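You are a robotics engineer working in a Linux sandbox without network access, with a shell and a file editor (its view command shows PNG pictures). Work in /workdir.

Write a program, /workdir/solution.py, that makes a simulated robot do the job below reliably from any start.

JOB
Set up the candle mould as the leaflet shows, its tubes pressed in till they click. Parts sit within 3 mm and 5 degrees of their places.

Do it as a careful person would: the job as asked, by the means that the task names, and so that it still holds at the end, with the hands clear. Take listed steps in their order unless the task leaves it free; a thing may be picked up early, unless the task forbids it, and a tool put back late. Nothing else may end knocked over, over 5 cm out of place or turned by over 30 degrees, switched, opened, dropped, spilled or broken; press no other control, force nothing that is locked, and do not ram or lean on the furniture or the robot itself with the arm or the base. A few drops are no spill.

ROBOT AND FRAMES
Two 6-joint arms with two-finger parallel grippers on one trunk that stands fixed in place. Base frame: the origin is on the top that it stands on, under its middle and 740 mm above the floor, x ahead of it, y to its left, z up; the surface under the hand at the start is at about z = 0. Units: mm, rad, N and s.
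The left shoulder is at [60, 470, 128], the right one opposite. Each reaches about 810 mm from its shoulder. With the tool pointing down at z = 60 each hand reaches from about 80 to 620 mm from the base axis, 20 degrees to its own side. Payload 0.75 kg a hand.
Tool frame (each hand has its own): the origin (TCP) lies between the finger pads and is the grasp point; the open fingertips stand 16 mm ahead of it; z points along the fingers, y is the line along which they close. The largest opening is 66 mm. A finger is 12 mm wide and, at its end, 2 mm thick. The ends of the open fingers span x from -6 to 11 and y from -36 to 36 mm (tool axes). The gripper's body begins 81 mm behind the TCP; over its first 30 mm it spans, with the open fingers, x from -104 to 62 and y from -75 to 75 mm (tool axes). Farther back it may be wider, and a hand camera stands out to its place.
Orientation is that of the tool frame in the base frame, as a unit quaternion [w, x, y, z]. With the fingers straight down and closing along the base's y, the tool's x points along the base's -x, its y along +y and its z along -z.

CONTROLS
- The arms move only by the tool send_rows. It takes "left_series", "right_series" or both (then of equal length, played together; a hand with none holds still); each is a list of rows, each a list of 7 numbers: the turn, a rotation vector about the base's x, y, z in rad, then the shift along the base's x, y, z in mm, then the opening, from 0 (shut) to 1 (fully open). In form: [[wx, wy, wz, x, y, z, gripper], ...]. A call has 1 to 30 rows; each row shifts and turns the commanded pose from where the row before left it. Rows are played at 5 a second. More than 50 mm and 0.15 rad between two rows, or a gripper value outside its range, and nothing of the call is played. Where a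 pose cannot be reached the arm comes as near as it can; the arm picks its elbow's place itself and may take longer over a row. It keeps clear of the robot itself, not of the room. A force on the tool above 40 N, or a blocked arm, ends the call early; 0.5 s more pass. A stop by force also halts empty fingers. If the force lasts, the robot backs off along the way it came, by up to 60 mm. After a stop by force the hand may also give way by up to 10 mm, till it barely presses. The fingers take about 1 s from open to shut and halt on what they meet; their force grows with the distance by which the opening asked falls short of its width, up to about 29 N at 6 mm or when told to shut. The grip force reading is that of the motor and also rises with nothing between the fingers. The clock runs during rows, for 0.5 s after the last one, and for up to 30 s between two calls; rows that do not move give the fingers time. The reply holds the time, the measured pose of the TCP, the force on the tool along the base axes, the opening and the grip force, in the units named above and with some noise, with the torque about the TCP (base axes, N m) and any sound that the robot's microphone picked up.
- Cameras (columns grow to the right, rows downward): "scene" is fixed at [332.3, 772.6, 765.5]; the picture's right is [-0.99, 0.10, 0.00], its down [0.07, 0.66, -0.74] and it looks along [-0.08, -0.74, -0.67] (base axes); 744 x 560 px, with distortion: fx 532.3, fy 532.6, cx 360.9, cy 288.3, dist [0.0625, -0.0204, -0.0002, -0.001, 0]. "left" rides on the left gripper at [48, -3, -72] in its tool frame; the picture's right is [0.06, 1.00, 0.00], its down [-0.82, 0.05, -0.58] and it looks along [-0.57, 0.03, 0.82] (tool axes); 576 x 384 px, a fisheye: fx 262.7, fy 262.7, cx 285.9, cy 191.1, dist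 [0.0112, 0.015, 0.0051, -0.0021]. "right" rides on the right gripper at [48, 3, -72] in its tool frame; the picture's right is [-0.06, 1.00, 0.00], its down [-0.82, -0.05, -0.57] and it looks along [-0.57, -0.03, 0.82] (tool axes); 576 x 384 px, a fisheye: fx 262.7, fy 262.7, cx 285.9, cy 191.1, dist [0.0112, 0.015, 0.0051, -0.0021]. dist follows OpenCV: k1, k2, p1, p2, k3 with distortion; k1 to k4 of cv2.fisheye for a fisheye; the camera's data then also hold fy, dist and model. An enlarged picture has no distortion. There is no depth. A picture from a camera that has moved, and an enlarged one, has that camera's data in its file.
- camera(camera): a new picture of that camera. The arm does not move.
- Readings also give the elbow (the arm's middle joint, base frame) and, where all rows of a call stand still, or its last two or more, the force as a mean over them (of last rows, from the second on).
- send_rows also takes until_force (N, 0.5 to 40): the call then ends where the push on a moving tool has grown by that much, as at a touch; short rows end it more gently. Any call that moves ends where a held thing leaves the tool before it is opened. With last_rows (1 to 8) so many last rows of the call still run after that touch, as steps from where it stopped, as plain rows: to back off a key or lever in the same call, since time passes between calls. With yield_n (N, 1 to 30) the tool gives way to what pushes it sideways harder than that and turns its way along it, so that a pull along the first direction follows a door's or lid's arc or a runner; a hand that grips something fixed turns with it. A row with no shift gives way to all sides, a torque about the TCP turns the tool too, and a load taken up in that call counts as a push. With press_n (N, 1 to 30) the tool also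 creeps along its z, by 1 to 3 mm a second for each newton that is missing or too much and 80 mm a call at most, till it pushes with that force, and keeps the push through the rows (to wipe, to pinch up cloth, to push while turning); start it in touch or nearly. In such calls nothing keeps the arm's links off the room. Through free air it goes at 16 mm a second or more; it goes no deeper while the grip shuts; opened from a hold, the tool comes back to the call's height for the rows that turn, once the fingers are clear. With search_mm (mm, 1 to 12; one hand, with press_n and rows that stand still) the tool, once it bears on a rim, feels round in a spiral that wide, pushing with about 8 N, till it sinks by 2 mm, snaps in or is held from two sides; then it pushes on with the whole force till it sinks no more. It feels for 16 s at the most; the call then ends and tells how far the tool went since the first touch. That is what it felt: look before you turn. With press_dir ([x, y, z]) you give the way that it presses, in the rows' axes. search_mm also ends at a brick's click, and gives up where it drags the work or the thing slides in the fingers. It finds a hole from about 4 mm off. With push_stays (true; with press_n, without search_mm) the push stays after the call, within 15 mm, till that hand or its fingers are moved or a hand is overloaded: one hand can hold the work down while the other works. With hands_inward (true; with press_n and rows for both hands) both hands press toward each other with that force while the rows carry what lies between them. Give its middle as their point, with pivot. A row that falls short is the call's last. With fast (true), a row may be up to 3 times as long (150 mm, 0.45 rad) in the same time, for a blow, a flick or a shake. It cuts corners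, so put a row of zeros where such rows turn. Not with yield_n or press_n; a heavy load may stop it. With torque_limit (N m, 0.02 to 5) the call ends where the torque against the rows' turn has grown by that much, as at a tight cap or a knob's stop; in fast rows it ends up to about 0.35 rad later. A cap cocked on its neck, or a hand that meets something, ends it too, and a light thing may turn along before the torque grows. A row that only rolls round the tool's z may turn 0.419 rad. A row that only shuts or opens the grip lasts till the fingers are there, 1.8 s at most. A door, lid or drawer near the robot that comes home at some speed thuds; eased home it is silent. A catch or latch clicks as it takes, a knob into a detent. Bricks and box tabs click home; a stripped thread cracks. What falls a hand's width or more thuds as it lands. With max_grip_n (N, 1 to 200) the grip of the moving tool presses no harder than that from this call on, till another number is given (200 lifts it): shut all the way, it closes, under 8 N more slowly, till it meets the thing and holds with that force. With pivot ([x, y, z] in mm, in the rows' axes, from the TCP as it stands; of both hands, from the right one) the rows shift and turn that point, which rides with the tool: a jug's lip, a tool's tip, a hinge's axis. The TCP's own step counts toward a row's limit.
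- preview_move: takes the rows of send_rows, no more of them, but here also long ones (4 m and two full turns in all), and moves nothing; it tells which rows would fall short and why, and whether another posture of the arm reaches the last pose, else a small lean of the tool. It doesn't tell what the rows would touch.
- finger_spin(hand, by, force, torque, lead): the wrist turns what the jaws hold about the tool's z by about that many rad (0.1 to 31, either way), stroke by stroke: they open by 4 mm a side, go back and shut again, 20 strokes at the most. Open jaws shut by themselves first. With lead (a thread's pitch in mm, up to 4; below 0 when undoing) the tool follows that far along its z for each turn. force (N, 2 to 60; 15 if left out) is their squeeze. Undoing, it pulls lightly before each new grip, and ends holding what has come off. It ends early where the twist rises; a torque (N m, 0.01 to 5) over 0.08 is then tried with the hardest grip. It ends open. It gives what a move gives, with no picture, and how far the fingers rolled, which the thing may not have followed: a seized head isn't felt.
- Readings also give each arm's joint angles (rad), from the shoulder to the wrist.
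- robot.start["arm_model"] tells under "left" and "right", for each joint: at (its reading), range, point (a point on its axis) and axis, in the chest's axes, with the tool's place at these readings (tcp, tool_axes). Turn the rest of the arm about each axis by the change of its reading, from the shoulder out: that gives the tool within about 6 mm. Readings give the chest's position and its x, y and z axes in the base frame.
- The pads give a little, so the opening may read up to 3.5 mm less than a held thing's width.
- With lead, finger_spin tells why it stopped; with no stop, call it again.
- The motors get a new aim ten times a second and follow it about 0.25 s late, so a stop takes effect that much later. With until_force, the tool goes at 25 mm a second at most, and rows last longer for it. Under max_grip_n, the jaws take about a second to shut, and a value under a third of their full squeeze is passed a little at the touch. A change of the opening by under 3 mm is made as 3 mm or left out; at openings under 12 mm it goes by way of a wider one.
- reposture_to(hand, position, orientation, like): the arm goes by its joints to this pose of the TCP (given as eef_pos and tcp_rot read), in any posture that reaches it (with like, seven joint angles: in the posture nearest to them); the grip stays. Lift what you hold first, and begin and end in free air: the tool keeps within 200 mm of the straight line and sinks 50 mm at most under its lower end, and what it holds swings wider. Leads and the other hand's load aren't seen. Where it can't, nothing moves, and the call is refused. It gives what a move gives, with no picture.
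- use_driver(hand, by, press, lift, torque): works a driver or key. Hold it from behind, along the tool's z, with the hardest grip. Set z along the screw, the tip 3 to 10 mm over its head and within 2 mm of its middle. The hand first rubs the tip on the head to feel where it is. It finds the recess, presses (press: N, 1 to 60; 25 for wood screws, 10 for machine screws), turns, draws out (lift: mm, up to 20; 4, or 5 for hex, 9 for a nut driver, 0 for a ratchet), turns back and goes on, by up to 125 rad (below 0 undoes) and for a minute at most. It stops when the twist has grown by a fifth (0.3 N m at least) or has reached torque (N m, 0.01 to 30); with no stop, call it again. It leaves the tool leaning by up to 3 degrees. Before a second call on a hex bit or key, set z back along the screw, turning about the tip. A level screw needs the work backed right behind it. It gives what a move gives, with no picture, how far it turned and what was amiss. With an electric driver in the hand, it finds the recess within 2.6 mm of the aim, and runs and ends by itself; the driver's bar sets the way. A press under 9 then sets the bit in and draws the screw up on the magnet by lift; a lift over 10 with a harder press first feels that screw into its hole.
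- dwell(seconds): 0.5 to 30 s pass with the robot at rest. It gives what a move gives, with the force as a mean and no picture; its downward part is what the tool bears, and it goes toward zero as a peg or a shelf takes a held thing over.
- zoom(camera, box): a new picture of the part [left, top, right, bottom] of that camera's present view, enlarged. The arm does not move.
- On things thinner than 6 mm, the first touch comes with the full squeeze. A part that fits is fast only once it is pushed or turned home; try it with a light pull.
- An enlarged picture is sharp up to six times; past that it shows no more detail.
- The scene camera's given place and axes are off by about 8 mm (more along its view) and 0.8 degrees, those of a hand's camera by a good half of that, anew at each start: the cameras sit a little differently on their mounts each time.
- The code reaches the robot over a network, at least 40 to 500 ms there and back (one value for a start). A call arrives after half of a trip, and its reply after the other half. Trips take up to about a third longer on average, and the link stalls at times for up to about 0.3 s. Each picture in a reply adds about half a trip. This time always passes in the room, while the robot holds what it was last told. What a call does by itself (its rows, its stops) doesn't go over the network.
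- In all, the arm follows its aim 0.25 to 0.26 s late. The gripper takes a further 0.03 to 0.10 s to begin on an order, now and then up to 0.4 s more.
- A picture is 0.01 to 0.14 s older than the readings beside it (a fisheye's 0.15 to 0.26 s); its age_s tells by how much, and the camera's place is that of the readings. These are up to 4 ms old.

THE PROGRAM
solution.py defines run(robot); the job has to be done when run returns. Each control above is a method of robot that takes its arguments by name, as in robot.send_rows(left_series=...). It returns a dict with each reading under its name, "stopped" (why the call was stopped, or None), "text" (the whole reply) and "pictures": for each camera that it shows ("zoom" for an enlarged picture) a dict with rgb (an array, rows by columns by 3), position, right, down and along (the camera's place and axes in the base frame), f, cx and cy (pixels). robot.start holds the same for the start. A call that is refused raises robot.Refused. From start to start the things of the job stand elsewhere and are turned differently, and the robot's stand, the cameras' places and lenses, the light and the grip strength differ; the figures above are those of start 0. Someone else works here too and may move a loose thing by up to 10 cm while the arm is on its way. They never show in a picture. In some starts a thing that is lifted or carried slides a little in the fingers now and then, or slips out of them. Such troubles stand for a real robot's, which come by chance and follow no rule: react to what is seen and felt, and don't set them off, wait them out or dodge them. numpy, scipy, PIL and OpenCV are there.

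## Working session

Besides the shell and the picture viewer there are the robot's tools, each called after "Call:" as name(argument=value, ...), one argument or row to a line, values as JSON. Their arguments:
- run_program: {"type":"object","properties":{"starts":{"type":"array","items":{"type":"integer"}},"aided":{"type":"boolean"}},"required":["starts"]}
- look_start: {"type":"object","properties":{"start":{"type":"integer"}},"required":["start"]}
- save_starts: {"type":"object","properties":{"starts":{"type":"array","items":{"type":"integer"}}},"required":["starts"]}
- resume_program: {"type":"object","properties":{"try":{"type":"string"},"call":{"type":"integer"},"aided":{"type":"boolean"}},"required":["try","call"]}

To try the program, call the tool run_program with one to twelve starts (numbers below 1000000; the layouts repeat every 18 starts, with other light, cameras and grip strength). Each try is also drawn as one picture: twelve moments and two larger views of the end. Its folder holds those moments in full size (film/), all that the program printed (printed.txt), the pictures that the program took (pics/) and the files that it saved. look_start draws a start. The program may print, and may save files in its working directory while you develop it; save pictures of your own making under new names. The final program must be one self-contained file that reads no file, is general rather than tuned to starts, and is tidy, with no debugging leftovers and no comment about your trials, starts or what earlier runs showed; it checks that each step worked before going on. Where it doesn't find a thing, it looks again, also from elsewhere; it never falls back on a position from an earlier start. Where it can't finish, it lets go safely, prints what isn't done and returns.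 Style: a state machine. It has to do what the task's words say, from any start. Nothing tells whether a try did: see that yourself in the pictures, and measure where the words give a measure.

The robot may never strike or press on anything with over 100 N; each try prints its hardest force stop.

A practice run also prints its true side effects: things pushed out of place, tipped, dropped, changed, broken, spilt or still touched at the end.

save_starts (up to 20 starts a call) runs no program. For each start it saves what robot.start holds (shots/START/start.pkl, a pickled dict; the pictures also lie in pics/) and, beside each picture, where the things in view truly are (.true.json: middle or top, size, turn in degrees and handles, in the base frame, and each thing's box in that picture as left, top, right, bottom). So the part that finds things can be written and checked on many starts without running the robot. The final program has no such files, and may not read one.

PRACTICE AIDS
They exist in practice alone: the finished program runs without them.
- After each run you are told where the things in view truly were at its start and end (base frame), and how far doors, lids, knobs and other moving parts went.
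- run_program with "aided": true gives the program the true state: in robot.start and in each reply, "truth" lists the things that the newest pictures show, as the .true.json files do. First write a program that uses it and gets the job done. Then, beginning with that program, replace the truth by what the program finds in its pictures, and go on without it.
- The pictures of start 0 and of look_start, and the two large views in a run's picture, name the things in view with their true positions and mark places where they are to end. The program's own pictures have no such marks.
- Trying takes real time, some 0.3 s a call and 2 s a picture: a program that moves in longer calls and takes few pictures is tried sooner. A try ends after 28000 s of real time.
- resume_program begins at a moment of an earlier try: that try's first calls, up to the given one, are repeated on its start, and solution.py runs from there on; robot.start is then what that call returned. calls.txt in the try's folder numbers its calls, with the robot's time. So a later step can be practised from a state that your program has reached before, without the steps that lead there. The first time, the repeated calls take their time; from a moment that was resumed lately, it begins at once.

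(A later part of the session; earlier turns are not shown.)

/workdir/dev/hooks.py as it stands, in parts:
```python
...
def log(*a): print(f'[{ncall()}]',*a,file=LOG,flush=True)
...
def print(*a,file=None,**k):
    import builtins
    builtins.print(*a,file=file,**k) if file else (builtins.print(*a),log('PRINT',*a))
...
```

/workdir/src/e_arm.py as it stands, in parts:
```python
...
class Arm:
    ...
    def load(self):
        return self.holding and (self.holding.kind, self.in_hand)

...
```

```bash
cd /workdir && sed -n '/^\[14[0-9]\]/,/^\[192\]/p' runs/037_start148/out.txt | cut -c1-220 | head -90
```

```text
[140]    push 14 [-0.2 -0.7  0.2  0.4  0.3  0.6]  [-0.38, -3.44, 9.63] 25.2 23.6 []
[141]    push 24 [-0.5 -1.   0.3  0.9  0.4  0.4]  [-0.26, -1.16, 14.22] 25.2 24.2 []
[142]    push 31 [-1.3 -0.9  0.3  1.  -0.1 -5.1]  [-0.15, -2.82, 14.59] 25.2 24.6 []
[143] >> release 367s c1 
[146]    fit58 measure base 0.90 n258 m0.59 [-0.1 -0.3  0.  -0.4 -0.6  0.4]
[146]    fit59 inspect tube 0.95 n207 m0.64 [ 0.   0.  -0.   0.2 -0.3  0.9]
[146]    fit60 inspect tube 0.95 n207 m0.64 [ 0.   0.  -0.   0.1 -0.3  0.9]
[146]    inspect True tube 
[146] >> choose 372s c1 
[146] >> press_down 372s c1 
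[148] PRINT press_down: the arm falls short of a pose
[148] >> recover 383s c1 
[148] >> choose 383s c1 
[148] >> check 383s c1 
[151]    fit61 measure base 0.89 n479 m0.66 [-0.  -0.3  0.  -0.1  0.3  1.1]
[151]    fit62 inspect tube 0.92 n210 m0.63 [ 0.   0.1  0.  -0.1  0.1  0.3]
[151]    fit63 inspect tube 0.92 n209 m0.63 [ 0.2  0.1  0.  -0.1  0.4  0.4]
[151]    inspect True tube 
[152]    fit64 measure base 0.90 n482 m0.68 [-0.2 -0.4  0.  -0.1  0.1  1.3]
[152]    fit65 inspect tube 0.93 n205 m0.69 [ 0.1  0.2 -0.  -0.1 -0.1 -0.4]
[152]    fit66 inspect tube 0.93 n206 m0.69 [ 0.1  0.2 -0.  -0.2 -0.  -0.5]
[152]    inspect True tube 
[152] >> choose 389s c1 
[152] >> press_down 389s c1 
[156]    fit67 measure tube 0.97 n202 m0.71 [-0.1 -0.3 -0.  -0.2  0.4  1.2]
[158]    fit68 measure tube 0.97 n209 m0.70 [-0.  -0.   0.  -0.2 -0.2 -0.2]
[160]    settle 2.6 -> [-0.2  0.3  0.7] [ 0.1 -0.   0.1] 2
[164]    settle 1.0 -> [-0.8 -0.7 -0.5] [-0.1  0.1 -0.1] 3
[166]    push 12 [-0.1  0.1 -0.2  0.  -0.1  0.4]  [-0.07, -0.44, 11.68] 20.7 0.0 []
[167]    push 27 [ 0.2 -0.1 -0.2  0.  -0.2  0.3]  [0.14, 0.82, 19.82] 20.8 0.2 []
[168]    push 33 [ 0.2 -0.1 -0.2  0.1 -0.2  0.3]  [-1.8, -2.46, 21.16] 20.8 0.0 []
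[169]    push 40 [ 0.1 -0.  -0.2  0.1 -0.3  0.3]  [-3.44, -3.75, 22.62] 20.8 0.1 []
[173] >> choose 431s c1 
[173] >> press_down 431s c1 
[178]    fit69 measure tube 0.97 n210 m0.63 [ 0.2 -0.  -0.  -0.6  0.4  1.7]
[180]    fit70 measure tube 0.96 n210 m0.66 [ 0.   0.   0.  -0.2 -0.1  0.3]
[184]    settle 2.5 -> [-1.  1.  1.] [ 0.2  0.1 -0. ] 4
[188]    settle 1.1 -> [-0.5 -0.4 -0.7] [-0.1  0.1  0. ] 3
[190]    push 12 [ 0.5  0.1  0.1 -0.6  0.6 -1.5]  [0.34, -0.62, 8.86] 21.1 0.1 []
[191]    HEARD ['heard: snap'] play ['push', 'push', 'bear_down', 'press_down', 'g']
[191]    push 27 [ 0.5  0.4 -0.  -1.5  1.3 -3. ]  [0.86, -2.44, 18.27] 21.1 0.2 ['heard: snap']
[195] >> choose 477s c2 
[195] >> take 477s c2 ('left', 'tube', array([257., 403.,  16.]), 0.0, np.float64(8.0), np.float64(45.9))
[201]    fit71 measure tube 0.95 n232 m0.63 [ 0.3  0.1  0.   0.1 -1.1 -1. ]
[203]    fit72 measure tube 0.92 n226 m0.61 [ 0.   0.  -0.  -0.1 -0.   0. ]
[205]    settle 3.1 -> [-0.5 -0.3 -0.6] [ 0.1  0.2 -0.2] 2
[206]    settle 0.8 -> [ 0.7 -0.1 -0.3] [ 0.1  0.  -0. ] 0
[208] >> carry 506s c2 
[209]    fit73 measure_held tube 0.97 n220 m0.68 [ 0.1 -0.1  0.7 -1.1 -0.7  0.7]
[211] >> set_in 521s c2 
[212]    fit74 measure_held tube 0.96 n220 m0.63 [ 0.1 -0.  -0.   0.   0.1  0.1]
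[212]    fit75 measure base 0.90 n131 m0.48 [-0.   0.2 -0.2 -1.8  0.   1. ]
[216]    settle 1.9 -> [0.4 0.5 0.2] [ 0.3 -0.1  0.1] 3
[217]    fit76 measure_held tube 0.96 n220 m0.64 [ 0.   0.  -0.  -0.1  0.   0. ]
[217]    fit77 measure base 0.91 n125 m0.49 [-0.   0.2 -0.2 -1.8 -0.   1.3]
[221]    settle 1.6 -> [ 0.1 -0.   0.3] [ 0.  -0.1  0.1] 3
[222]    fit78 measure_held tube 0.96 n220 m0.63 [ 0.   0.  -0.  -0.1  0.  -0. ]
[222]    fit79 measure base 0.88 n121 m0.46 [-0.   0.2 -0.2 -1.8 -0.2  1.2]
[222]    lined [ 0.  -0.  -0.   0.1  0.2 21.1] [1.1, 0.2, -1.1] 25.2 23.8 []
[223]    lowered True [ 0.1 -0.3 -0.1  1.  -0.9 -0.2] [-0.4, -2.5, -1.0] 25.2 23.9 []
[223] >> press 541s c2 
[224]    push 14 [ 0.2 -0.5 -0.3  0.3 -0.9 -0.5]  [-0.59, -2.18, 8.56] 25.2 24.1 []
[225]    push 24 [ 0.5 -0.9 -0.3  0.5 -0.9 -0.8]  [-0.9, 1.34, 13.15] 25.2 24.1 []
[226]    push 31 [ 1.  -1.  -0.5  0.4 -0.7 -5.9]  [-0.58, 1.16, 14.29] 25.2 24.3 []
[227] >> release 550s c2 
[230]    fit80 measure base 0.90 n196 m0.55 [-0.1  0.  -0.2 -2.  -0.2  0.9]
[230]    fit81 inspect tube 0.94 n206 m0.62 [-0.1  0.1 -0.   0.4  0.1  0.6]
[230]    fit82 inspect tube 0.94 n206 m0.62 [-0.1  0.2 -0.   0.3  0.1  0.6]
[230]    inspect True tube 
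[230] >> choose 554s c2 
[230] >> press_down 554s c2 
[235]    fit83 measure tube 0.96 n200 m0.64 [-0.1 -0.2 -0.   0.1  0.4  2.1]
[237]    fit84 measure tube 0.99 n208 m0.66 [ 0.  -0.   0.   0.2 -0.3 -0.1]
[237]    settle 1.4 -> [0.6 0.1 1.3] [ 0.1 -0.2 -0.2] 0
[241]    settle 1.9 -> [ 0.7  1.1 -0.5] [ 0.2 -0.1  0. ] 3
[243]    push 12 [-0.1  0.1  0.1  0.2  0.   0.1]  [4.01, 5.57, 12.5] 21.1 0.2 []
[244]    HEARD ['heard: snap'] play ['push', 'push', 'bear_down', 'press_down', 'g']
[244]    push 27 [-0.3  0.1 -0.  -0.3 -0.4 -1.2]  [-1.33, -1.68, 15.27] 21.1 0.3 ['heard: snap']
[248] >> choose 598s c3 
[251]    fit85 <genexpr> pan 0.53 n663 m0.39 [ 0.   0.  -0.1  0.1  0.1  1.2]
[251]    fit86 <genexpr> pan 0.55 n306 m0.35 [ 0.   0.  -0.1 -0.4  1.  -6. ]
[251]    fit87 <genexpr> pan 0.44 n708 m0.28 [ 0.   0.  -0.1 -5.2  8.5  1.5]
[251]    fit88 <genexpr> pan 0.51 n308 m0.30 [ 0.   0.  -0.1  6.3 -9.6 -5.6]
[251]    fit89 <genexpr> pan 0.47 n708 m0.33 [ 0.   0.  -0.1 -0.6  1.2  1.8]
[251]    fit90 <genexpr> pan 0.53 n327 m0.34 [-0.   0.  -0.  -2.2  3.9 -5.3]
[251]    fit91 <genexpr> pan 0.71 n710 m0.46 [ 0.   0.  -0.1 -6.7 11.   2. ]
[251]    fit92 <genexpr> pan 0.76 n321 m0.46 [-0.   0.  -0.  -6.7 11.  -5. ]
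[251]    fit93 <genexpr> pan 0.92 n710 m0.68 [ 0.   0.  -0.1  0.2  0.1  1.2]
[251]    fit94 <genexpr> pan 0.86 n321 m0.54 [ 0.  -0.  -0.  -0.4  1.1 -7.3]
[251]    fit95 <genexpr> pan 0.71 n710 m0.47 [  0.    0.   -0.1   7.  -10.6   1.5]
```

```bash
cd /workdir && cat src/m_job.py
```

```text
# ------------------------------------------------------------------ the job

ORDER = (("tube", SLOTS), ("pan", (0.0,)), ("bar", (0.0,)), ("pin", SLOTS))


class Job:
    """A state machine: each state is a method that does one step and gives the next state."""
    PATIENCE = 12   # troubles that it bears without getting any further
    PRESSES = 24    # times that it presses on a tube at the most

    def __init__(self, robot):
        self.rig = Rig(robot)
        self.room = Room(self.rig)
        self.scout, self.planner = Scout(self.rig, self.room), Planner(self.room)
        self.hands = Hands(self.rig, self.room, self.scout)
        self.plan = self.last_seen = None
        self.troubles = self.furthest = self.misfits = self.presses = 0
        self.tried_grasps, self.unproven, self.doubt = [], [], False

    def run(self, state):
        while state:
            try:
                state = state()
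            except Exception as trouble:    # whatever goes wrong, the hands have to end clear
                print(f"{state.__name__}: {trouble}")
                self.troubles += 1
                self.doubt |= isinstance(trouble, (Misplaced, Stopped))
                beyond = self.troubles - self.PATIENCE
                state = self.recover if beyond < 0 else self.give_up if beyond < 5 else self.report

    def seated(self, *kinds):
        return [thing for thing in self.room.things if thing.slot is not None and thing.kind in kinds]

    def due(self):
        """The kind of part whose turn it is, and its empty places."""
        for kind, slots in ORDER:
            empty = [slot for slot in slots if all(thing.slot != slot for thing in self.seated(kind))]
            if empty:
                return kind, empty
        return None, []

    def unpressed(self):
        return max(len(self.seated("tube")) - self.rig.clicked, 0)

    def press_is_due(self):
        """Tubes are pressed home before the pan goes on; those that come loose later, at the very end."""
        return self.unpressed() and self.presses < self.PRESSES and not (self.due()[0] and self.seated("pan"))

    def lose(self, thing):
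        self.last_seen = thing.middle * (1, 1, 0)
        if thing in self.room.things:
            self.room.things.remove(thing)

    def survey(self):
        if not self.scout.first_survey():
            raise Failed("the base cannot be found")
        return self.choose

    def choose(self):
        self.plan, (kind, slots) = None, self.due()
        if self.doubt:
            return self.check
        if len(self.seated(*PART_BALLS)) > self.furthest:
            self.furthest, self.troubles = len(self.seated(*PART_BALLS)), 0
        if self.press_is_due():
            return self.press_down
        if kind is None:
            return self.finish
        loose = [thing for thing in self.room.all(kind) if thing.slot is None]
        if len(loose) < len(slots):
            return self.search
        for thing in loose:
            if not thing.sure and not (kind == "pin" and thing.upright) and not self.scout.examine(thing):
                self.lose(thing)
                self.room.mirages.append(thing)
                raise Failed(f"the {kind} is not where it was")
        plans = [plan for thing in loose for plan in self.planner.plans(thing, slots)]
        plans = plans or [plan for thing in loose for plan in self.planner.last_resorts(thing)]
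        if not plans:
            loose[0].sure = False
            raise Failed(f"no hand can take the {kind}")
        self.planner.look_ahead(plans, loose, slots)
        self.plan = min(plans, key=lambda plan: plan.cost + 12 * sum(
            np.abs(twist_between(tool, plan.thing.T @ plan.grasp) / (0.2, 0.2, 0.2, 9, 9, 9)).max() < 1
            for tool in self.tried_grasps))
        return self.take

    def search(self):
        kind, views, tried = self.due()[0], [], []
        for view in self.scout.search_views(self.last_seen):
            self.scout.refresh(view)
            views = [*views[-3:], view]
            if self.scout.missing()[kind] > 0 and len(views) > 1:
                self.scout.hunt(kind, views, tried)
            if self.scout.missing()[kind] <= 0:
                return self.choose
        self.room.mirages.clear()
        raise Misplaced(f"a {kind} cannot be found")

    def take(self):
        plan, self.misfits = self.plan, 0
        self.tried_grasps.append(plan.thing.T @ plan.grasp)
        self.hands.approach(plan)
        self.hands.grasp(plan)
        self.hands.lift(plan.arm, LIFTS[plan.thing.kind])
        return self.carry

    def carry(self):
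        arm, thing = self.plan.arm, self.plan.thing
        if self.misfits > 4:
            return self.put_down
        if not self.scout.find_held(arm):
            self.misfits += 2
            self.scout.park(arm)
            raise Failed(f"the {thing.kind} cannot be made out in the hand")
        held = replace(self.plan, grasp=inv(arm.in_hand))
        plans = self.planner.finished([held], self.due()[1])
        if not plans:
            return self.put_down if thing.kind == "tube" else self.hand_over
        self.plan = min(plans, key=lambda plan: plan.cost + 10 * (plan.slot != held.slot))
        self.misfits += 1
        self.scout.take_turn(arm)
        self.hands.go_above(arm, shifted(self.plan.goal @ held.grasp, Z * ENTRIES[thing.kind]), (35, 22))
        return self.set_in

    def hand_over(self):
        giver, self.misfits = self.plan.arm, self.misfits + 1
        found = self.planner.handing_over(giver, self.due()[1])
        if not found:
            return self.put_down
        try:
            self.hands.pass_on(giver, *found)
        finally:
            self.plan = self.plan if giver.holding else found[1]
        return self.carry

    def set_in(self):
        plan = self.plan
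        plan.goal = self.hands.line_up(plan)
        if not self.hands.lower(plan.arm, plan.goal):
            raise Failed(f"the {plan.thing.kind} does not go in")
        return self.press if plan.thing.kind == "tube" else self.release

    def press(self):
        self.presses += 1
        if self.hands.press_held(self.plan.arm, self.plan.goal, min(self.rig.clicked, len(self.seated("tube")))):
            self.plan.thing.pressed = self.presses
        return self.release

    def release(self):
        plan, self.plan = self.plan, None
        plan.thing.slot = plan.slot
        self.hands.let_go(plan.arm, plan.goal)
        self.doubt |= not self.hands.inspect(plan.arm, plan.thing)[0]
        self.doubt |= self.due()[0] is None and not self.unpressed()
        return self.choose

    def press_down(self):
        """The sounds don't tell which tube is loose, so the tubes are pressed from above in turn."""
        tube = min(self.seated("tube"), key=lambda tube: tube.pressed)
        tube.pressed = self.presses = self.presses + 1
        plan = self.planner.pressing(tube)
        if not np.isfinite(plan.cost):
            raise Misplaced("no hand can press on the tube")
        self.hands.bear_down(plan)
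        self.doubt = self.due()[0] is None and not self.unpressed()
        return self.choose

    def check(self):
        """Look over the mould: its parts may have left their places, and a lost one may have fallen in."""
        kind, slots = self.due()
        lost = [Thing(kind, self.planner.seat(kind, slot), slot) for slot in slots if self.scout.missing()[kind] > 0]
        self.unproven, elsewhere = self.seated("pan", "bar", "pin") or self.seated("tube"), {}
        for arm in self.scout.face(apply(self.room.one("base").T, Z * SEATS["bar"]), 200, 0.7, self.room.things):
            view = self.rig.view(arm) if lost else None
            fallen = [thing for thing in lost if agreement([view], thing, self.room.scenery()) > 0.45][:1]
            self.room.things += fallen
            self.unproven, lost = self.unproven + fallen, []
            verdicts = {thing: self.hands.inspect(arm, thing) for thing in self.unproven}
            elsewhere.update({thing: T for thing, (_, T) in verdicts.items() if T is not None})
            self.unproven = [thing for thing, (sits, _) in verdicts.items() if not sits]
            if not self.unproven:
                break
        self.doubt = False
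        for kind, _ in reversed(ORDER):     # a part is taken anew only if nothing rests on it
            for thing in [thing for thing in self.unproven if thing.kind == kind]:
                self.unproven.remove(thing)
                thing.T, thing.slot, thing.pressed = elsewhere.get(thing, thing.T), None, 0
                self.troubles += 1
                print(f"check: the {kind} does not sit in its place")
                if thing not in elsewhere:
                    self.lose(thing)
            if self.seated(kind):
                break
        return self.choose if self.troubles < self.PATIENCE else self.give_up

    def put_down(self):
        arm = self.plan.arm
        goal = self.planner.resting_place(arm, self.due()[1])
        if goal is None:
            self.scout.park(arm)
            raise Failed(f"the {arm.holding.kind} cannot be laid down")
        self.hands.go_above(arm, goal @ inv(arm.in_hand), (60, 40))
        self.hands.lay_down(arm, goal)
        self.troubles += 1
        return self.choose if self.troubles < self.PATIENCE else self.give_up

    def recover(self):
        """Get the hand clear after a trouble, and go on with what it still holds."""
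        if not self.plan:
            for arm in self.rig.arms:
                if self.room.clearance(arm, arm.q) < 8:
                    self.rig.line(arm, backed(arm.tool, HOVER + 20), 6, free=False)
            return self.choose if self.room.things else self.survey
        arm, thing = self.plan.arm, self.plan.thing
        if arm.holding and arm.gap > SHUT:
            self.hands.lift(arm, 0)
            return self.carry
        if arm.holding:
            thing.T, arm.holding, self.doubt = arm.carried, None, True
            self.rig.call("dwell", seconds=2)
        self.rig.set_gap(arm, self.plan.gap)
        if np.linalg.norm(arm.tool[:3, 3] - thing.middle) < 110:
            self.rig.line(arm, backed(arm.tool, 30), 10)
        self.lose(thing)
        return self.choose

    def give_up(self):
        """Lay down what a hand still holds: in a free place or, failing that, right below."""
        arm = self.plan and self.plan.arm
        if arm and arm.holding and self.troubles < self.PATIENCE + 2:
            return self.put_down if self.recover() == self.carry else self.finish
        if arm and arm.holding:
            self.hands.lay_down(arm, self.planner.place_below(arm))
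        return self.finish

    def finish(self):
        for arm in sorted(self.rig.arms, key=lambda arm: abs(arm.tool[1, 3])):
            self.scout.park(arm)
        return self.choose if self.troubles < self.PATIENCE and self.press_is_due() else self.report

    def report(self):
        undone = [f"{len(slots) - len(self.seated(kind))} {kind}(s) not set in"
                  for kind, slots in ORDER if len(self.seated(kind)) < len(slots)]
        undone += [f"{self.unpressed()} tube(s) not heard to click"] * bool(self.unpressed())
        undone += [f"the {thing.kind} not seen to sit right" for thing in self.unproven]
        print("Not done: " + ", ".join(undone) if undone else "The candle mould is set up.")


def run(robot):
    job = Job(robot)
    job.run(job.survey)
```

```bash
cd /workdir && ls runs/037_start148 | head -30; sed -n '144,152p' runs/037_start148/calls.txt | cut -c1-400; cat src/k_hands.py
```

```text
calls.txt
film
film.png
fits
log.pkl
out.txt
pics
printed.txt
solution.py
state_106.pkl
state_121.pkl
state_124.pkl
state_139.pkl
state_143.pkl
state_146.pkl
state_148.pkl
state_152.pkl
state_173.pkl
state_195.pkl
state_208.pkl
state_211.pkl
state_223.pkl
state_227.pkl
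state_230.pkl
state_248.pkl
state_251.pkl
state_263.pkl
state_266.pkl
state_275.pkl
state_278.pkl
144 369.4 s send_rows
145 371.8 s send_rows
146 372.1 s zoom
147 381.3 s send_rows
148 383.0 s send_rows
149 385.1 s send_rows
150 389.3 s send_rows
151 389.6 s zoom
152 391.0 s zoom


# ------------------------------------------------------------------ handling

# On its way in a part stops at these heights above its seat, coming at these speeds. The bar and the pins
# slide the last bit by themselves: a hand that held them there would tip the tubes till they came loose.
DESCENTS = {"tube": ((0, 2),), "pan": ((1, 2),), "bar": ((9, 3),), "pin": ((116, 2.5), (85, 5), (55, 6), (25, 6))}
HELD_UP = {"tube": 13.0, "pan": 3.0, "bar": 4.0, "pin": 7.0}    # one that stays this much higher has caught


class Failed(Exception):
    """A step did not work."""


class Misplaced(Failed):
    """A part that has been set in may have left its place."""


def squared(T, goal, kind):
    """The goal, turned about its axis so that the part looks the same but has least far to turn."""
    if kind in ROUND:
        return pose(goal[:3, 3], turn_onto(T[:3, 2], goal[:3, 2]) @ T[:3, :3])
    return max(goal @ alike(kind), key=lambda G: G[:3, 0] @ T[:3, 0])


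class Hands:
    """Takes parts and sets them in, correcting each move by what the hand's camera sees."""

    def __init__(self, rig, room, scout):
        self.rig, self.room, self.scout = rig, room, scout

    def go_above(self, arm, tool, heights):
        for height, back in itertools.product(heights, (0, 30)):
            q = arm.solve(shifted(backed(tool, back), Z * height))
            if self.room.clearance(arm, q, load=arm.load) > 8:
                return self.room.go(arm, q)
        self.room.go(arm, arm.solve(tool))

    def approach(self, plan):
        """Come over a loose part and see that it is still there."""
        arm, thing = plan.arm, plan.thing
        self.scout.take_turn(arm)
        self.rig.set_gap(arm, FULL_GAP)
        self.go_above(arm, backed(thing.T @ plan.grasp, HOVER), (130, 90, 50))
        self.scout.refresh(self.rig.view(arm))
        if thing not in self.room.things:
            raise Failed(f"the {thing.kind} has been moved")

    def close_in(self, plan, stops):
        """Bring the fingers just short of their place on a part, measuring it at each stop; gives its pose."""
        arm, thing, rig, T = plan.arm, plan.thing, self.rig, plan.thing.T
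        rig.set_gap(arm, plan.gap)
        for distance in stops:
            rig.line(arm, backed(T @ plan.grasp, distance), 15)
            view = rig.view(arm, surround(thing.shape, T, 10))
            T = self.scout.measure(view, thing, T, 1.2 if thing.kind == "pin" else 0.4)
            if T is None or np.linalg.norm(Thing(thing.kind, T).middle - thing.middle) > 12:
                self.room.mirages.append(Thing(thing.kind, thing.T))
                raise Failed(f"the {thing.kind} is not under the hand")
        rig.settle(arm, backed(T @ plan.grasp, 20), TIPS, 0.9, (T @ plan.grasp)[:3, 2])
        return T

    def grasp(self, plan):
        arm, thing, rig = plan.arm, plan.thing, self.rig
        thing.T = self.close_in(plan, (HOVER, 22))
        tool = thing.T @ plan.grasp
        rig.line(arm, tool, 7)
        rig.settle(arm, tool, TIPS, 1.0, tool[:3, 0], 2)
        if plan.width == SHAFT_WIDTH:   # only fingertips that touch the table reach round it
            rig.push(arm, tool, -Z * 7, apply(tool, TIPS))
            rig.relax(arm)
        rig.set_gap(arm, 0)
        if abs(arm.gap - plan.width + 1.5) > 4 or arm.gap < SHUT:
            raise Failed(f"the fingers missed the {thing.kind}")
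        arm.holding, arm.in_hand = thing, inv(arm.tool) @ thing.T
        arm.in_hand[1, 3] -= apply(inv(arm.tool), thing.middle)[1]

    def pass_on(self, giver, posture, plan):
        """Hold the part out, and take it with the other hand."""
        taker, thing = plan.arm, plan.thing
        self.scout.take_turn(giver)
        self.room.go(giver, posture)
        self.scout.find_held(giver)
        thing.T = giver.carried
        self.room.go(taker, taker.solve(backed(thing.T @ plan.grasp, 2 * HOVER)))
        try:
            self.grasp(plan)
            giver.holding = None
        finally:
            idle = taker if giver.holding else giver
            self.rig.set_gap(idle, release_gap(thing.kind))
            self.rig.line(idle, backed(idle.tool, HOVER), 10)

    def lift(self, arm, height):
        """Raise the held part by this much; one that is in the mould, till it is out of it."""
        kind, place = arm.holding.kind, apply(inv(self.room.one("base").T), arm.carried[:3, 3])
        if (np.abs(place[:2]) < (90, 30)).all() and arm.carried[2, 2] > 0.9:
            height = max(height, SEATS[kind] + ENTRIES[kind] + 20 - place[2])
        if height > 1:
            self.rig.line(arm, shifted(arm.tool, Z * height), 8, free=False)

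    def support(self, kind, slot):
        """What the part is to rest on, and its seat in that thing's axes."""
        if kind == "tube":
            return self.room.one("base"), pose((slot, 0, SOCKET_FLOOR))
        if kind == "pan":
            return Thing("stand", self.room.one("base").T), pose(Z * SEATS["pan"])
        if kind == "bar":
            return self.room.one("pan"), pose(Z * SADDLE_FLOOR)
        bar = self.room.one("bar")
        along = slot * np.sign(bar.T[:3, 0] @ self.room.one("base").T[:3, 0])
        return bar, pose((along, 0, BAR_HEIGHT - PIN_SHAFT))

    def view_of(self, arm, shape, T, support):
        return self.rig.view(arm, np.vstack([surround(shape, T, 5), surround(support.shape, support.T, 0)]))

    def line_up(self, plan):
        """Bring the held part just over its place; gives the pose that it has when it is home."""
        arm, thing, rig = plan.arm, plan.thing, self.rig
        support, seat = self.support(thing.kind, plan.slot)
        depth = ENTRIES[thing.kind]
        for turn in range(7):
            view = self.view_of(arm, thing.shape, arm.carried, support)
            if not self.scout.measure_held(arm, view) or strays(thing.kind, inv(plan.grasp), arm.in_hand) > 14:
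                raise Failed(f"the {thing.kind} has shifted in the fingers")
            seen = self.scout.measure(view, support, support.T)
            if seen is None:
                raise Misplaced(f"the place for the {thing.kind} cannot be made out")
            mouth = apply(seen @ seat, Z * depth)
            goal = flat_pose(*mouth[:2], yaw_of(seen[:3, 0]), mouth[2] - depth)
            goal = squared(arm.carried if turn else plan.goal, goal, thing.kind)
            off = twist_between(arm.carried, shifted(goal, Z * depth))
            if off[5] > -9 and np.linalg.norm(off[3:5]) < 0.55 + 0.15 * turn and np.linalg.norm(off[:3]) < DEG:
                break
            tool = shifted(goal @ inv(arm.in_hand), Z * (depth + (5 if turn else 13)))
            rig.line(arm, tool, 8)
            rig.settle(arm, tool, arm.in_hand[:3, 3], 0.6, Z, 3)
        return goal

    def lower(self, arm, goal):
        """Lower the part onto its seat; False if it is held up on the way."""
        kind = arm.holding.kind
        for height, speed in DESCENTS[kind]:
            tool = shifted(goal @ inv(arm.in_hand), Z * height)
            self.rig.line(arm, tool, speed, free=False)
            if arm.tool[2, 3] - tool[2, 3] > HELD_UP[kind]:
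                return False
            if height > 5:
                self.rig.settle(arm, tool, apply(inv(tool), apply(goal, Z * ENTRIES[kind])), 0.9, Z, 2)
        return True

    def press_held(self, arm, goal, before):
        """Press the held tube down, harder and harder, till it clicks or the fingers slide on it."""
        for force in (14, 24, 31, 38):
            self.rig.push(arm, goal @ inv(arm.in_hand), -Z * force, goal[:3, 3])
            clicked, height = self.rig.clicked > before, arm.carried[2, 3] - goal[2, 3]
            if clicked or not -3 < height < 6:
                break
        self.rig.relax(arm)
        if height >= 6 and not clicked:
            raise Failed("the tube sticks in the socket's mouth")
        return clicked

    def bear_down(self, plan):
        """Press on a tube's rim with the fingertips, till it clicks or as hard as any push fit needs."""
        arm, rig, before = plan.arm, self.rig, self.rig.clicked
        self.scout.take_turn(arm)
        self.go_above(arm, backed(plan.thing.T @ plan.grasp, HOVER + 20), (20,))
        tool = self.close_in(plan, (HOVER + 20, 22)) @ plan.grasp
        rig.line(arm, backed(tool, 5), 5)
        rig.settle(arm, backed(tool, 5), TIPS, 0.7, Z, 3)
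        rig.set_gap(arm, RIM_GAP)
        for force in (12, 27, 33, 40):
            rig.push(arm, tool, -Z * force, apply(tool, TIPS))
            borne = abs(arm.tool[2, 3] - tool[2, 3] + 2) < 6
            if rig.clicked > before or not borne:
                break
        rig.relax(arm)
        rig.line(arm, backed(tool, 5), 3, free=False)
        rig.set_gap(arm, plan.gap)
        rig.line(arm, backed(tool, HOVER + 20), 8)
        if not borne:
            raise Misplaced("the fingers do not bear on the tube")

    def lay_down(self, arm, goal):
        tool = goal @ inv(arm.in_hand)
        with suppress(Stopped):     # it has met the table sooner than expected
            self.rig.line(arm, shifted(tool, Z * 12), 5, free=False)
            self.rig.line(arm, tool, 3, free=False)
        self.let_go(arm, goal)

    def let_go(self, arm, goal):
        thing, arm.holding = arm.holding, None
        thing.T, thing.sure = goal, False
        self.rig.set_gap(arm, release_gap(thing.kind))
        self.rig.line(arm, backed(arm.tool, HOVER), 10)

    def inspect(self, arm, thing):
        """Whether the part is seen to sit in its place; else where it is seen, if at all."""
        support, seat = self.support(thing.kind, thing.slot)
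        thing.T, thing.sure = squared(thing.T, support.T @ seat, thing.kind), True
        view = self.view_of(arm, thing.shape, thing.T, support)
        below = self.scout.measure(view, support, support.T)
        if below is None:
            return False, None
        place_view(view, support.T @ inv(below))
        near = self.scout.fit_near(view, thing, thing.T, 0.8, 0.4, 0.8, 0.3)
        far = self.scout.fit_near(view, thing, thing.T, 3.5, 2.5, 10 if thing.kind == "pin" else 4, 2.5)
        if near.good(0.7, 25) and near.merit > far.merit - 0.05:
            return True, None
        return (strays(thing.kind, far.T, thing.T, view.eye) < 3, far.T) if far.good(0.6) else (False, None)
```

```bash
cd /workdir && cat src/e_arm.py
```

```text
# ------------------------------------------------------------------ the arms

UPPER_ARM, FOREARM, HAND = np.array([59.55, 0, 300.0]), 300.0, 199.7
# The wrist always bends the same way and the elbow stays bent, so no path meets a singular posture.
JOINT_LOW = np.array([-2.4, -1.4, 0.5, -2.95, 0.3, -2.95])
JOINT_HIGH = np.array([2.4, 1.15, 2.9, 2.95, 2.05, 2.95])
FULL_GAP, SHUT = 66.0, 1.0      # the opening reads less than SHUT with nothing between the fingers
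DROOP = np.array([2.5, 2.2, 2.5, 4, 6, 60]) * 1e-3            # rad that a joint gives for each N m
STICTION = np.array([4.5, 2, 6.8, 6, 3.5, 6.5]) * 1e-3      # rad that it trails its aim unloaded
STICTION_LOAD = np.array([0, 1.5, 0.87, 0, 0, 0]) * 1e-3    # and for each N m on it
DROOP_DOUBT = 3.5e-3    # rad by which a joint's droop may differ from what is reckoned


class Arm:
    """Kinematics of one arm. Joint angles q are true ones: the motors' readings plus offsets."""

    def __init__(self, name, start):
        self.name, self.side = name, 1 if name == "left" else -1
        self.shoulder = np.add(start["chest position"], start["arm_model"][name]["point"][1])
        self.offset = np.zeros(6)
        self.lens = start["pictures"][name]
        self.read(start)
        self.given_mount = inv(self.reading) @ camera_pose(self.lens)
        self.mount = self.given_mount
        self.grip = min(self.gap / FULL_GAP, 1.0)
        self.holding = self.in_hand = None
        self.table_colour = np.zeros(3)     # as its camera shows it
        self.lag_error = np.zeros((2, 6))   # of each joint's droop, and of its stiction
        self.doubt = np.diag(np.repeat([0, DROOP_DOUBT, 1.5e-3], 6) ** 2)
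        self.guess_aim(2e-3, 0.7)

    def read(self, reply):
        w, x, y, z = reply[f"{self.name}_tcp_rot"]
        self.reading = pose(reply[f"{self.name}_eef_pos"], Rotation.from_quat([x, y, z, w]).as_matrix())
        self.motors = np.array(reply[f"{self.name}_joint angles"])[[0, 1, 3, 4, 5, 6]]
        self.motors[[0, 3, 5]] *= -self.side
        self.motors = self.motors_at(self.reading)
        self.gap = reply[f"{self.name}_opening"]

    def motors_at(self, reading):
        """The motors' angles, more finely than they are reported, where the pose tells them."""
        fine = self.solve(reading, limited=False)
        return fine if np.abs(fine - self.motors).max() < 0.03 else self.motors

    @property
    def q(self):
        return self.motors + self.offset

    @property
    def tool(self):
        return self.chain(self.q)[0]

    @property
    def carried(self):
        """The pose of the part that it holds, or held last."""
        return self.tool @ self.in_hand

    @property
    def load(self):
        return self.holding and (self.holding.kind, self.in_hand)

    def chain(self, q):
        """The tool's pose, the elbow, the wrist and the joints' axes."""
        q = np.moveaxis(np.asarray(q, float), -1, 0)
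        waist = spin(2, q[0])
        fore = waist @ spin(1, q[1] + q[2])
        elbow = self.shoulder + waist @ spin(1, q[1]) @ UPPER_ARM
        wrist = elbow + FOREARM * fore[..., 2]
        rolled = fore @ spin(2, q[3])
        turn = rolled @ spin(1, q[4]) @ spin(2, q[5])
        axes = (waist[..., 2], waist[..., 1], waist[..., 1], fore[..., 2], rolled[..., 1], turn[..., 2])
        return pose(wrist + HAND * turn[..., 2], turn), elbow, wrist, np.stack(axes, -2)

    def solve(self, T, limited=True):
        """Joint angles for tool poses; NaN where there are none."""
        x, y, z = np.moveaxis(T[..., :3, 3] - HAND * T[..., :3, 2] - self.shoulder, -1, 0)
        upper, crook = np.linalg.norm(UPPER_ARM), np.arctan2(UPPER_ARM[0], UPPER_ARM[2])
        cos = (x * x + y * y + z * z - upper ** 2 - FOREARM ** 2) / (2 * upper * FOREARM)
        bend = np.arccos(np.where(np.abs(cos) < 1, cos, np.nan))
        lean = np.arctan2(np.hypot(x, y), z) - np.arctan2(FOREARM * np.sin(bend), upper + FOREARM * cos)
        waist = np.arctan2(y, x)
        M = np.swapaxes(spin(2, waist) @ spin(1, lean + bend), -1, -2) @ T[..., :3, :3]
        q = np.stack([waist, lean - crook, bend + crook, np.arctan2(M[..., 1, 2], M[..., 0, 2]),
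                      np.arccos(np.clip(M[..., 2, 2], -1, 1)), np.arctan2(M[..., 2, 1], -M[..., 2, 0])], -1)
        if limited:
            q = np.where(((q >= JOINT_LOW) & (q <= JOINT_HIGH)).all(-1, keepdims=True), q, np.nan)
        return q

    def moves(self, path):
        """The tool's turn and shift from each posture to the next."""
        poses = self.chain(path)[0]
        return np.array([twist_between(a, b) for a, b in zip(poses, poses[1:])])

    def steps(self, a, b):
        """The postures after a, up to b, at most a row apart."""
        for count in itertools.count(2):
            path = np.linspace(a, b, count)
            if (np.linalg.norm(self.moves(path).reshape(-1, 2, 3), axis=2) < (0.14, 47)).all():
                return path[1:]

    def jacobian(self, q, point):
        """For each joint a column: how it turns the tool and shifts a point of it."""
        _, elbow, wrist, axes = self.chain(q)
        pivots = np.array([self.shoulder, self.shoulder, elbow, wrist, wrist, wrist])
        return np.c_[axes, np.cross(axes, point - pivots)].T

    def torques(self, q, force, point, last=5):
        """N m about each joint, from a force (N) at a point of the link after joint `last`."""
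        return force @ self.jacobian(q, point)[3:] / 1000 * (np.arange(6) <= last)

    def lag(self, q, way):
        """How far the aim must lie from q for each joint to stop there when it comes that way."""
        tool, elbow, wrist, _ = self.chain(q)
        weights = ((7.8, 0.3 * self.shoulder + 0.7 * elbow, 1), (7.4, 0.45 * elbow + 0.55 * wrist, 2),
                   (8.8, apply(tool, (-10, 0, -115)), 5))
        load = sum(self.torques(q, -Z * weight, point, last) for weight, point, last in weights)
        middle = self.lag_error[0] - DROOP * load
        return middle + way * (STICTION + STICTION_LOAD * np.abs(load) + self.lag_error[1])

    def learn_lag(self, aim, way, travel):
        """A Kalman filter: from where a free move ended, correct the supposed aim and the joints' lag.

        Rows only ever shift and turn the robot's aim, so its error is one of the tool's pose, not of the joints.
        """
        keep = np.repeat([1, np.exp(-travel / 2), 1], 6)
        drift = np.repeat([3e-4, 0.1, 6e-4, 2e-4], (3, 3, 6, 6))
        doubt = self.doubt * np.outer(keep, keep) + np.diag(drift ** 2 + DROOP_DOUBT ** 2 * (1 - keep ** 2))
        self.lag_error *= keep[6:].reshape(2, 6)
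        due = self.chain(self.motors + self.lag(self.q, way))[0]
        to_joints = np.linalg.pinv(self.jacobian(self.motors, self.reading[:3, 3]))
        miss = to_joints @ twist_between(due, self.chain(aim)[0])
        to_joints[:, :3] = to_joints[:, :3] @ due[:3, :3]
        seen = np.hstack([-to_joints, np.eye(6), np.diag(way)])
        weight = np.linalg.inv(seen @ doubt @ seen.T + np.diag(np.where(way, 1.5e-3, STICTION) ** 2))
        gain = doubt @ seen.T @ weight / max(1, miss @ weight @ miss / 20) ** 0.5
        step, self.doubt = gain @ miss, doubt - gain @ seen @ doubt
        self.aim = self.aim + to_joints @ step[:6]
        self.lag_error += step[6:].reshape(2, 6)

    def guess_aim(self, turn_doubt, shift_doubt):
        """The robot has set its own aim, and the arm has sunk a little below it."""
        self.aim = self.motors + self.lag(self.q, 0)
        self.doubt[:6], self.doubt[:, :6] = 0, 0
        self.doubt[:6, :6] = np.diag(np.repeat([turn_doubt, shift_doubt], 3) ** 2)

    def balls(self, q, gap=None):
        """Centres and radii of balls that fill the gripper, then the wrist, forearm and upper arm."""
        tool, elbow, wrist, _ = self.chain(q)
        hand = hand_balls(self.gap if gap is None else gap)
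        links = [apply(tool, [(-8, 0, -150)])[..., 0, :], wrist]
        links += [wrist + (elbow - wrist) * t for t in np.linspace(0.15, 1, 7)]
        links += [elbow + (self.shoulder - elbow) * t for t in np.linspace(0.17, 0.85, 5)]
        centres = np.concatenate([apply(tool, hand[:, :3]), np.stack(links, -2)], -2)
        return centres, np.r_[hand[:, 3], 42, 45, np.full(12, 38)]


def ball_gaps(centres, radii, other_centres, other_radii):
    apart = np.linalg.norm(centres[..., :, None, :] - other_centres[..., None, :, :], axis=-1)
    return (apart - radii[:, None] - other_radii).min((-1, -2))


class Stopped(Exception):
    """A move ended early."""


class Rig:
    """The robot's two arms and cameras."""
    STILL = 6e-4    # rad: a joint that is this near its goal is left alone

    def __init__(self, robot):
        self.robot = robot
        self.arms = [Arm(name, robot.start) for name in ("left", "right")]
        self.clicked = 0    # how many tubes are home: each snaps as it goes home and pops if it comes loose

    def other(self, arm):
        return self.arms[arm is self.arms[0]]

    def call(self, control, **arguments):
        try:
            reply = getattr(self.robot, control)(**arguments)
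        except self.robot.Refused as refusal:
            raise Stopped(f"the robot refuses: {refusal}") from refusal
        for line in reply["text"].splitlines():
            if line.startswith("heard"):
                self.clicked = np.clip(self.clicked + line.count("snap") - line.count("pop"), 0, len(SLOTS))
        return reply

    def play(self, arm, aims, grip=None):
        """Lead the motors' aim through these joint angles, one row for each where it can."""
        if np.isnan(aims).any():
            raise Stopped("the arm cannot reach that pose")
        arm.grip = arm.grip if grip is None else grip
        steps = [step for last, aim in zip([arm.aim, *aims], aims) for step in arm.steps(last, aim)]
        for chunk in np.array_split(steps, -(-len(steps) // 30)):
            rows = [[*map(float, move), float(arm.grip)] for move in arm.moves([arm.aim, *chunk])]
            reply = self.call("send_rows", **{f"{arm.name}_series": rows})
            arm.aim = chunk[-1]
            for each in self.arms:
                each.read(reply)
            if reply["stopped"] or "out of reach" in reply["text"]:
                arm.guess_aim(0.015, 8)
                raise Stopped(reply["stopped"] or "the arm falls short of a pose")

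    def follow(self, arm, path, free=True):
        """Move through joint angles, a row apart, aiming ahead by each joint's stiction."""
        start = last = arm.q
        way, aims = np.zeros(6), []
        for q in path:
            moving = np.abs(q - last) > self.STILL
            way, last = np.where(moving, np.sign(q - last), way), np.where(moving, q, last)
            aims.append(q - arm.offset + arm.lag(q, way))
        self.play(arm, [*aims, aims[-1], aims[-1], path[-1] - arm.offset + arm.lag(path[-1], 0)])
        if free:
            arm.learn_lag(aims[-1], way, np.abs(path[-1] - start).max())
        if np.linalg.norm(arm.moves([arm.q, path[-1]])[0, 3:]) > 15:
            raise Stopped("the arm does not get to its pose")

    def travel(self, arm, corners, speed):
        """Move along straight pieces in joint space, starting and ending gently."""
        dense = np.vstack([np.linspace(a, b, 40, endpoint=False)
                           for a, b in zip([arm.q, *corners], corners)] + [corners[-1]])
        places = arm.chain(dense)[0][:, :3, 3]
        cost = np.maximum(np.linalg.norm(np.diff(places, axis=0), axis=1) / speed,
                          np.abs(np.diff(dense, axis=0)).max(1) / (speed * 3e-3))
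        clock = np.r_[0, np.cumsum(cost + 1e-9)]
        steps = np.arange(int(clock[-1]) + 3)
        pace = np.minimum(1, 0.4 * np.minimum(steps + 1, steps[::-1] + 0.7))
        times = np.cumsum(pace) / pace.sum() * clock[-1]
        self.follow(arm, np.array([np.interp(times, clock, joint) for joint in dense.T]).T)

    def line(self, arm, goal, speed=12.0, free=True):
        """Move the tool straight to a pose."""
        start = arm.tool
        move = twist_between(start, goal)
        count = int(max(np.linalg.norm(move[3:]) / speed, np.linalg.norm(move[:3]) / 0.06)) + 1
        path = arm.solve(np.array([twisted(start, move * (k + 1) / count) for k in range(count)]), False)
        if not np.abs(np.diff(np.vstack([arm.q, path]), axis=0)).max() < 0.6:
            raise Stopped("the arm cannot follow that line")
        self.follow(arm, path, free)

    def settle(self, arm, goal, point, within, loose, tries=4):
        """Correct the pose till a point of the tool is where the goal puts it, less strictly along `loose`."""
        for _ in range(tries):
            off = apply(arm.tool, point) - apply(goal, point)
            off -= 0.65 * loose * (off @ loose)
            if np.linalg.norm(off) < within and np.linalg.norm(twist_between(arm.tool, goal)[:3]) < 0.6 * DEG:
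                return
            self.line(arm, goal)

    def push(self, arm, goal, force, point, rows=6):
        """Aim so far beyond a pose that the soft joints press with about this force at the point."""
        q = arm.solve(goal, False)
        torque = arm.torques(q, force, point)
        aim = q - arm.offset + arm.lag(q, np.tanh(torque / 0.3)) + DROOP * torque
        self.play(arm, [*np.linspace(arm.aim, aim, rows + 1)[1:], aim, aim])

    def relax(self, arm):
        """Stop pressing: aim at where the arm is."""
        self.play(arm, np.linspace(arm.aim, arm.motors + arm.lag(arm.q, 0), 4)[1:])

    def set_gap(self, arm, gap):
        if abs(gap / FULL_GAP - arm.grip) > 0.01:
            self.play(arm, [arm.aim] * 3, grip=gap / FULL_GAP)

    def view(self, arm, around=None):
        """The hand camera's whole picture, or an enlarged one that holds the points given."""
        if around is None:
            picture = self.call("camera", camera=arm.name)["pictures"][arm.name]
        else:
            uv = lens_project(arm.lens, apply(inv(arm.tool @ arm.mount), around))
            size = np.array(arm.lens["rgb"].shape[1::-1])
            low, high = np.clip(uv.min(0) - 6, 0, size - 40), np.clip(uv.max(0) + 6, 40, size)
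            box = [*np.minimum(low, high - 40), *np.maximum(high, low + 40)]
            picture = self.call("zoom", camera=arm.name, box=[int(v) for v in box])["pictures"]["zoom"]
        view = View(picture)
        view.arm, view.gap, view.motors = arm, arm.gap, arm.motors_at(view.T @ inv(arm.given_mount))
        view.other_arm = self.other(arm).balls(self.other(arm).q)
        return place_view(view)


def place_view(view, correction=np.eye(4)):
    """Give a hand camera's view its pose, by the arm's present calibration."""
    view.tool = correction @ view.arm.chain(view.motors + view.arm.offset)[0]
    view.T = view.tool @ view.arm.mount
    view.fingers = (finger_shape(view.gap), view.tool)
    return view
```

```bash
cd /workdir && cat dev/hooks.py | head -80; python3 - <<'E'
import pickle
L=pickle.load(open('runs/037_start148/log.pkl','rb'))
print(type(L),len(L))
for i in range(145,151):
    e=L[i]
    print(i, type(e), [ (k if not isinstance(e,dict) else k) for k in (e if isinstance(e,dict) else range(len(e)))][:20])
E
```

```text
# ---- development hooks (not part of the final program)
import sys,os,pickle,time,traceback
sys.path.insert(0,'/workdir/dev')
from rec import Rec
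np.set_printoptions(precision=2,suppress=True,linewidth=170)
LOG=open('out.txt','w'); REC=[None]
def ncall(): return len(REC[0].log)-1
def log(*a): print(f'[{ncall()}]',*a,file=LOG,flush=True)
def dd(t): return np.r_[t[:3]/DEG,t[3:]].round(1)
def _draw(view,shape,T,others):
    im=view.rgb[:,:,::-1].copy(); o=Outline(view,shape,T,others)
    if len(o.pixels):
        w,g=view.edges_across(o.pixels,o.normals,4); hit=((np.abs(w)<1.5)&(g>0.3)).any(1)
        for p,h in zip(o.pixels,hit): cv2.circle(im,(int(p[0]*8+.5),int(p[1]*8+.5)),7,(0,255,0) if h else (255,0,255),-1,cv2.LINE_AA,3)
    return im
_fit=fit_shape; NF=[0]
def fit_shape(views,shape,T0,ways,tries=4):
    f=_fit(views,shape,T0,ways,tries); who=sys._getframe(1).f_code.co_name
    if who not in('see_landmark','sharpened','see_base','see_fingers','best_slant') and not(who=='fit_held' and sys._getframe(2).f_code.co_name=='<genexpr>'):
        if who in('fit','fit_held'): who=sys._getframe(2).f_code.co_name
        if who=='fit_near': who=sys._getframe(3).f_code.co_name
        name=[k for k,s in SHAPES.items() if s is shape]; NF[0]+=1; os.makedirs('fits',exist_ok=True); v,others=views[0]
        log(f'   fit{NF[0]}',who,name[0] if name else '?',f'{f.score:.2f} n{f.count} m{f.merit:.2f}',dd(twist_between(T0,f.T)))
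        cv2.imwrite(f'fits/{NF[0]}.jpg',_draw(v,shape,f.T,others))
        pickle.dump(dict(call=ncall(),kind=name[0] if name else None,T0=T0,T=f.T,ways=ways,cam=v.T,tool=v.tool,gap=v.gap,who=who,lens={k:x for k,x in v.lens.items() if k!='rgb'},
            others=[([k for k,s in SHAPES.items() if s is sh] or ['fingers'])[0:1]+[T] for sh,T in others]),open(f'fits/{NF[0]}.pkl','wb'))
    return f
_settle=Rig.settle
def settle(self,arm,goal,point,*a,**k):
    n=ncall(); e0=np.linalg.norm(apply(arm.tool,point)-apply(goal,point)); _settle(self,arm,goal,point,*a,**k)
    log(f'   settle {e0:.1f} ->',(apply(arm.tool,point)-apply(goal,point)).round(1),(twist_between(goal,arm.tool)[:3]/DEG).round(1),ncall()-n)
Rig.settle=settle
def last(): return [r for n,k,r in REC[0].log if 'clock' in r][-1]
def save_state(job,name,state):
    job.state_name=state
    r=job.rig.robot; job.rig.robot=None; c=job.scout.calibration; keep=c.sightings,c.bearings; c.sightings,c.bearings=[],[]
    job.ncall=ncall()+getattr(job,'call0',0); open(f'state_{name}.pkl','wb').write(_dumps(job)); job.rig.robot=r; c.sightings,c.bearings=keep
import io
class _P(pickle.Pickler):
    def persistent_id(s,o): return o.__name__ if isinstance(o,type) and globals().get(o.__name__) is o and o.__module__==__name__ else None
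class _U(pickle.Unpickler):
    def persistent_load(s,n): return globals()[n]
def _dumps(o):
    import copyreg
    class P(_P):
        def reducer_override(s,x):
            if type(x).__module__==__name__ and not isinstance(x,type) and hasattr(x,'__dict__'): return (copyreg._reconstructor,(type(x),object,None),x.__dict__)
            return NotImplemented
    b=io.BytesIO(); P(b).dump(o); return b.getvalue()
def load_state(path,robot):
    job=_U(open(path,'rb')).load(); job.rig.robot=robot; job.call0=job.ncall
    job.room.fixed=Room(job.rig).fixed; job.room.__dict__.setdefault('mirages',[])
    for k,v in dict(unproven=[]).items(): job.__dict__.setdefault(k,v)
    return job
def resumed(robot):
    return load_state(open('/workdir/tmp/resume_'+os.getcwd().split('start')[-1]).read().strip(),robot) if robot.start['clock']>1 else None
def print(*a,file=None,**k):
    import builtins
    builtins.print(*a,file=file,**k) if file else (builtins.print(*a),log('PRINT',*a))
def _wrap_state(name):
    f=getattr(Job,name)
    def g(self):
        if name in('choose',) and self.room.things: save_state(self,f'{ncall()+getattr(self,"call0",0)}',name)
        p=self.plan
        log('>>',name,f'{last()["clock"]:.0f}s c{self.rig.clicked}',(p.arm.name,p.thing.kind,p.thing.middle.round(),p.slot,round(p.cost,1),p.gap) if name=='take' else '')
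        if name in('set_in','take','release','press','carry','recover','search','put_down','press_down','check'): save_state(self,f'{ncall()+getattr(self,"call0",0)}',name)
        try: r=f(self)
        except (Failed,Stopped): raise
        except Exception: log(traceback.format_exc()); raise
        if name in('survey','search'): log([(t.kind,*t.middle[:2].round().astype(int).tolist()) for t in self.room.things if t.slot is None])
        return r
    g.__name__=name; setattr(Job,name,g)
for _n in [n for n,f in vars(Job).items() if callable(f) and f.__code__.co_argcount==1 and n not in('due','__init__','unpressed','seated','press_is_due')]: _wrap_state(_n)
def _rep(arm,tag,goal=None):
    r=last(); log('  ',tag,dd(twist_between(goal,arm.carried)) if goal is not None else '',r.get(arm.name+'_mean force') or r[arm.name+'_wrist_force'],arm.gap,r[arm.name+'_grip_force'],[l for l in r['text'].split('\n') if 'heard' in l])
_push=Rig.push
def push(self,arm,goal,force,point,*a,**k):
    _push(self,arm,goal,force,point,*a,**k); _rep(arm,f'push {np.linalg.norm(force):.0f} {dd(twist_between(goal,arm.tool))}')
<class 'list'> 419
145 <class 'tuple'> [0, 1, 2]
146 <class 'tuple'> [0, 1, 2]
147 <class 'tuple'> [0, 1, 2]
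148 <class 'tuple'> [0, 1, 2]
149 <class 'tuple'> [0, 1, 2]
150 <class 'tuple'> [0, 1, 2]
```

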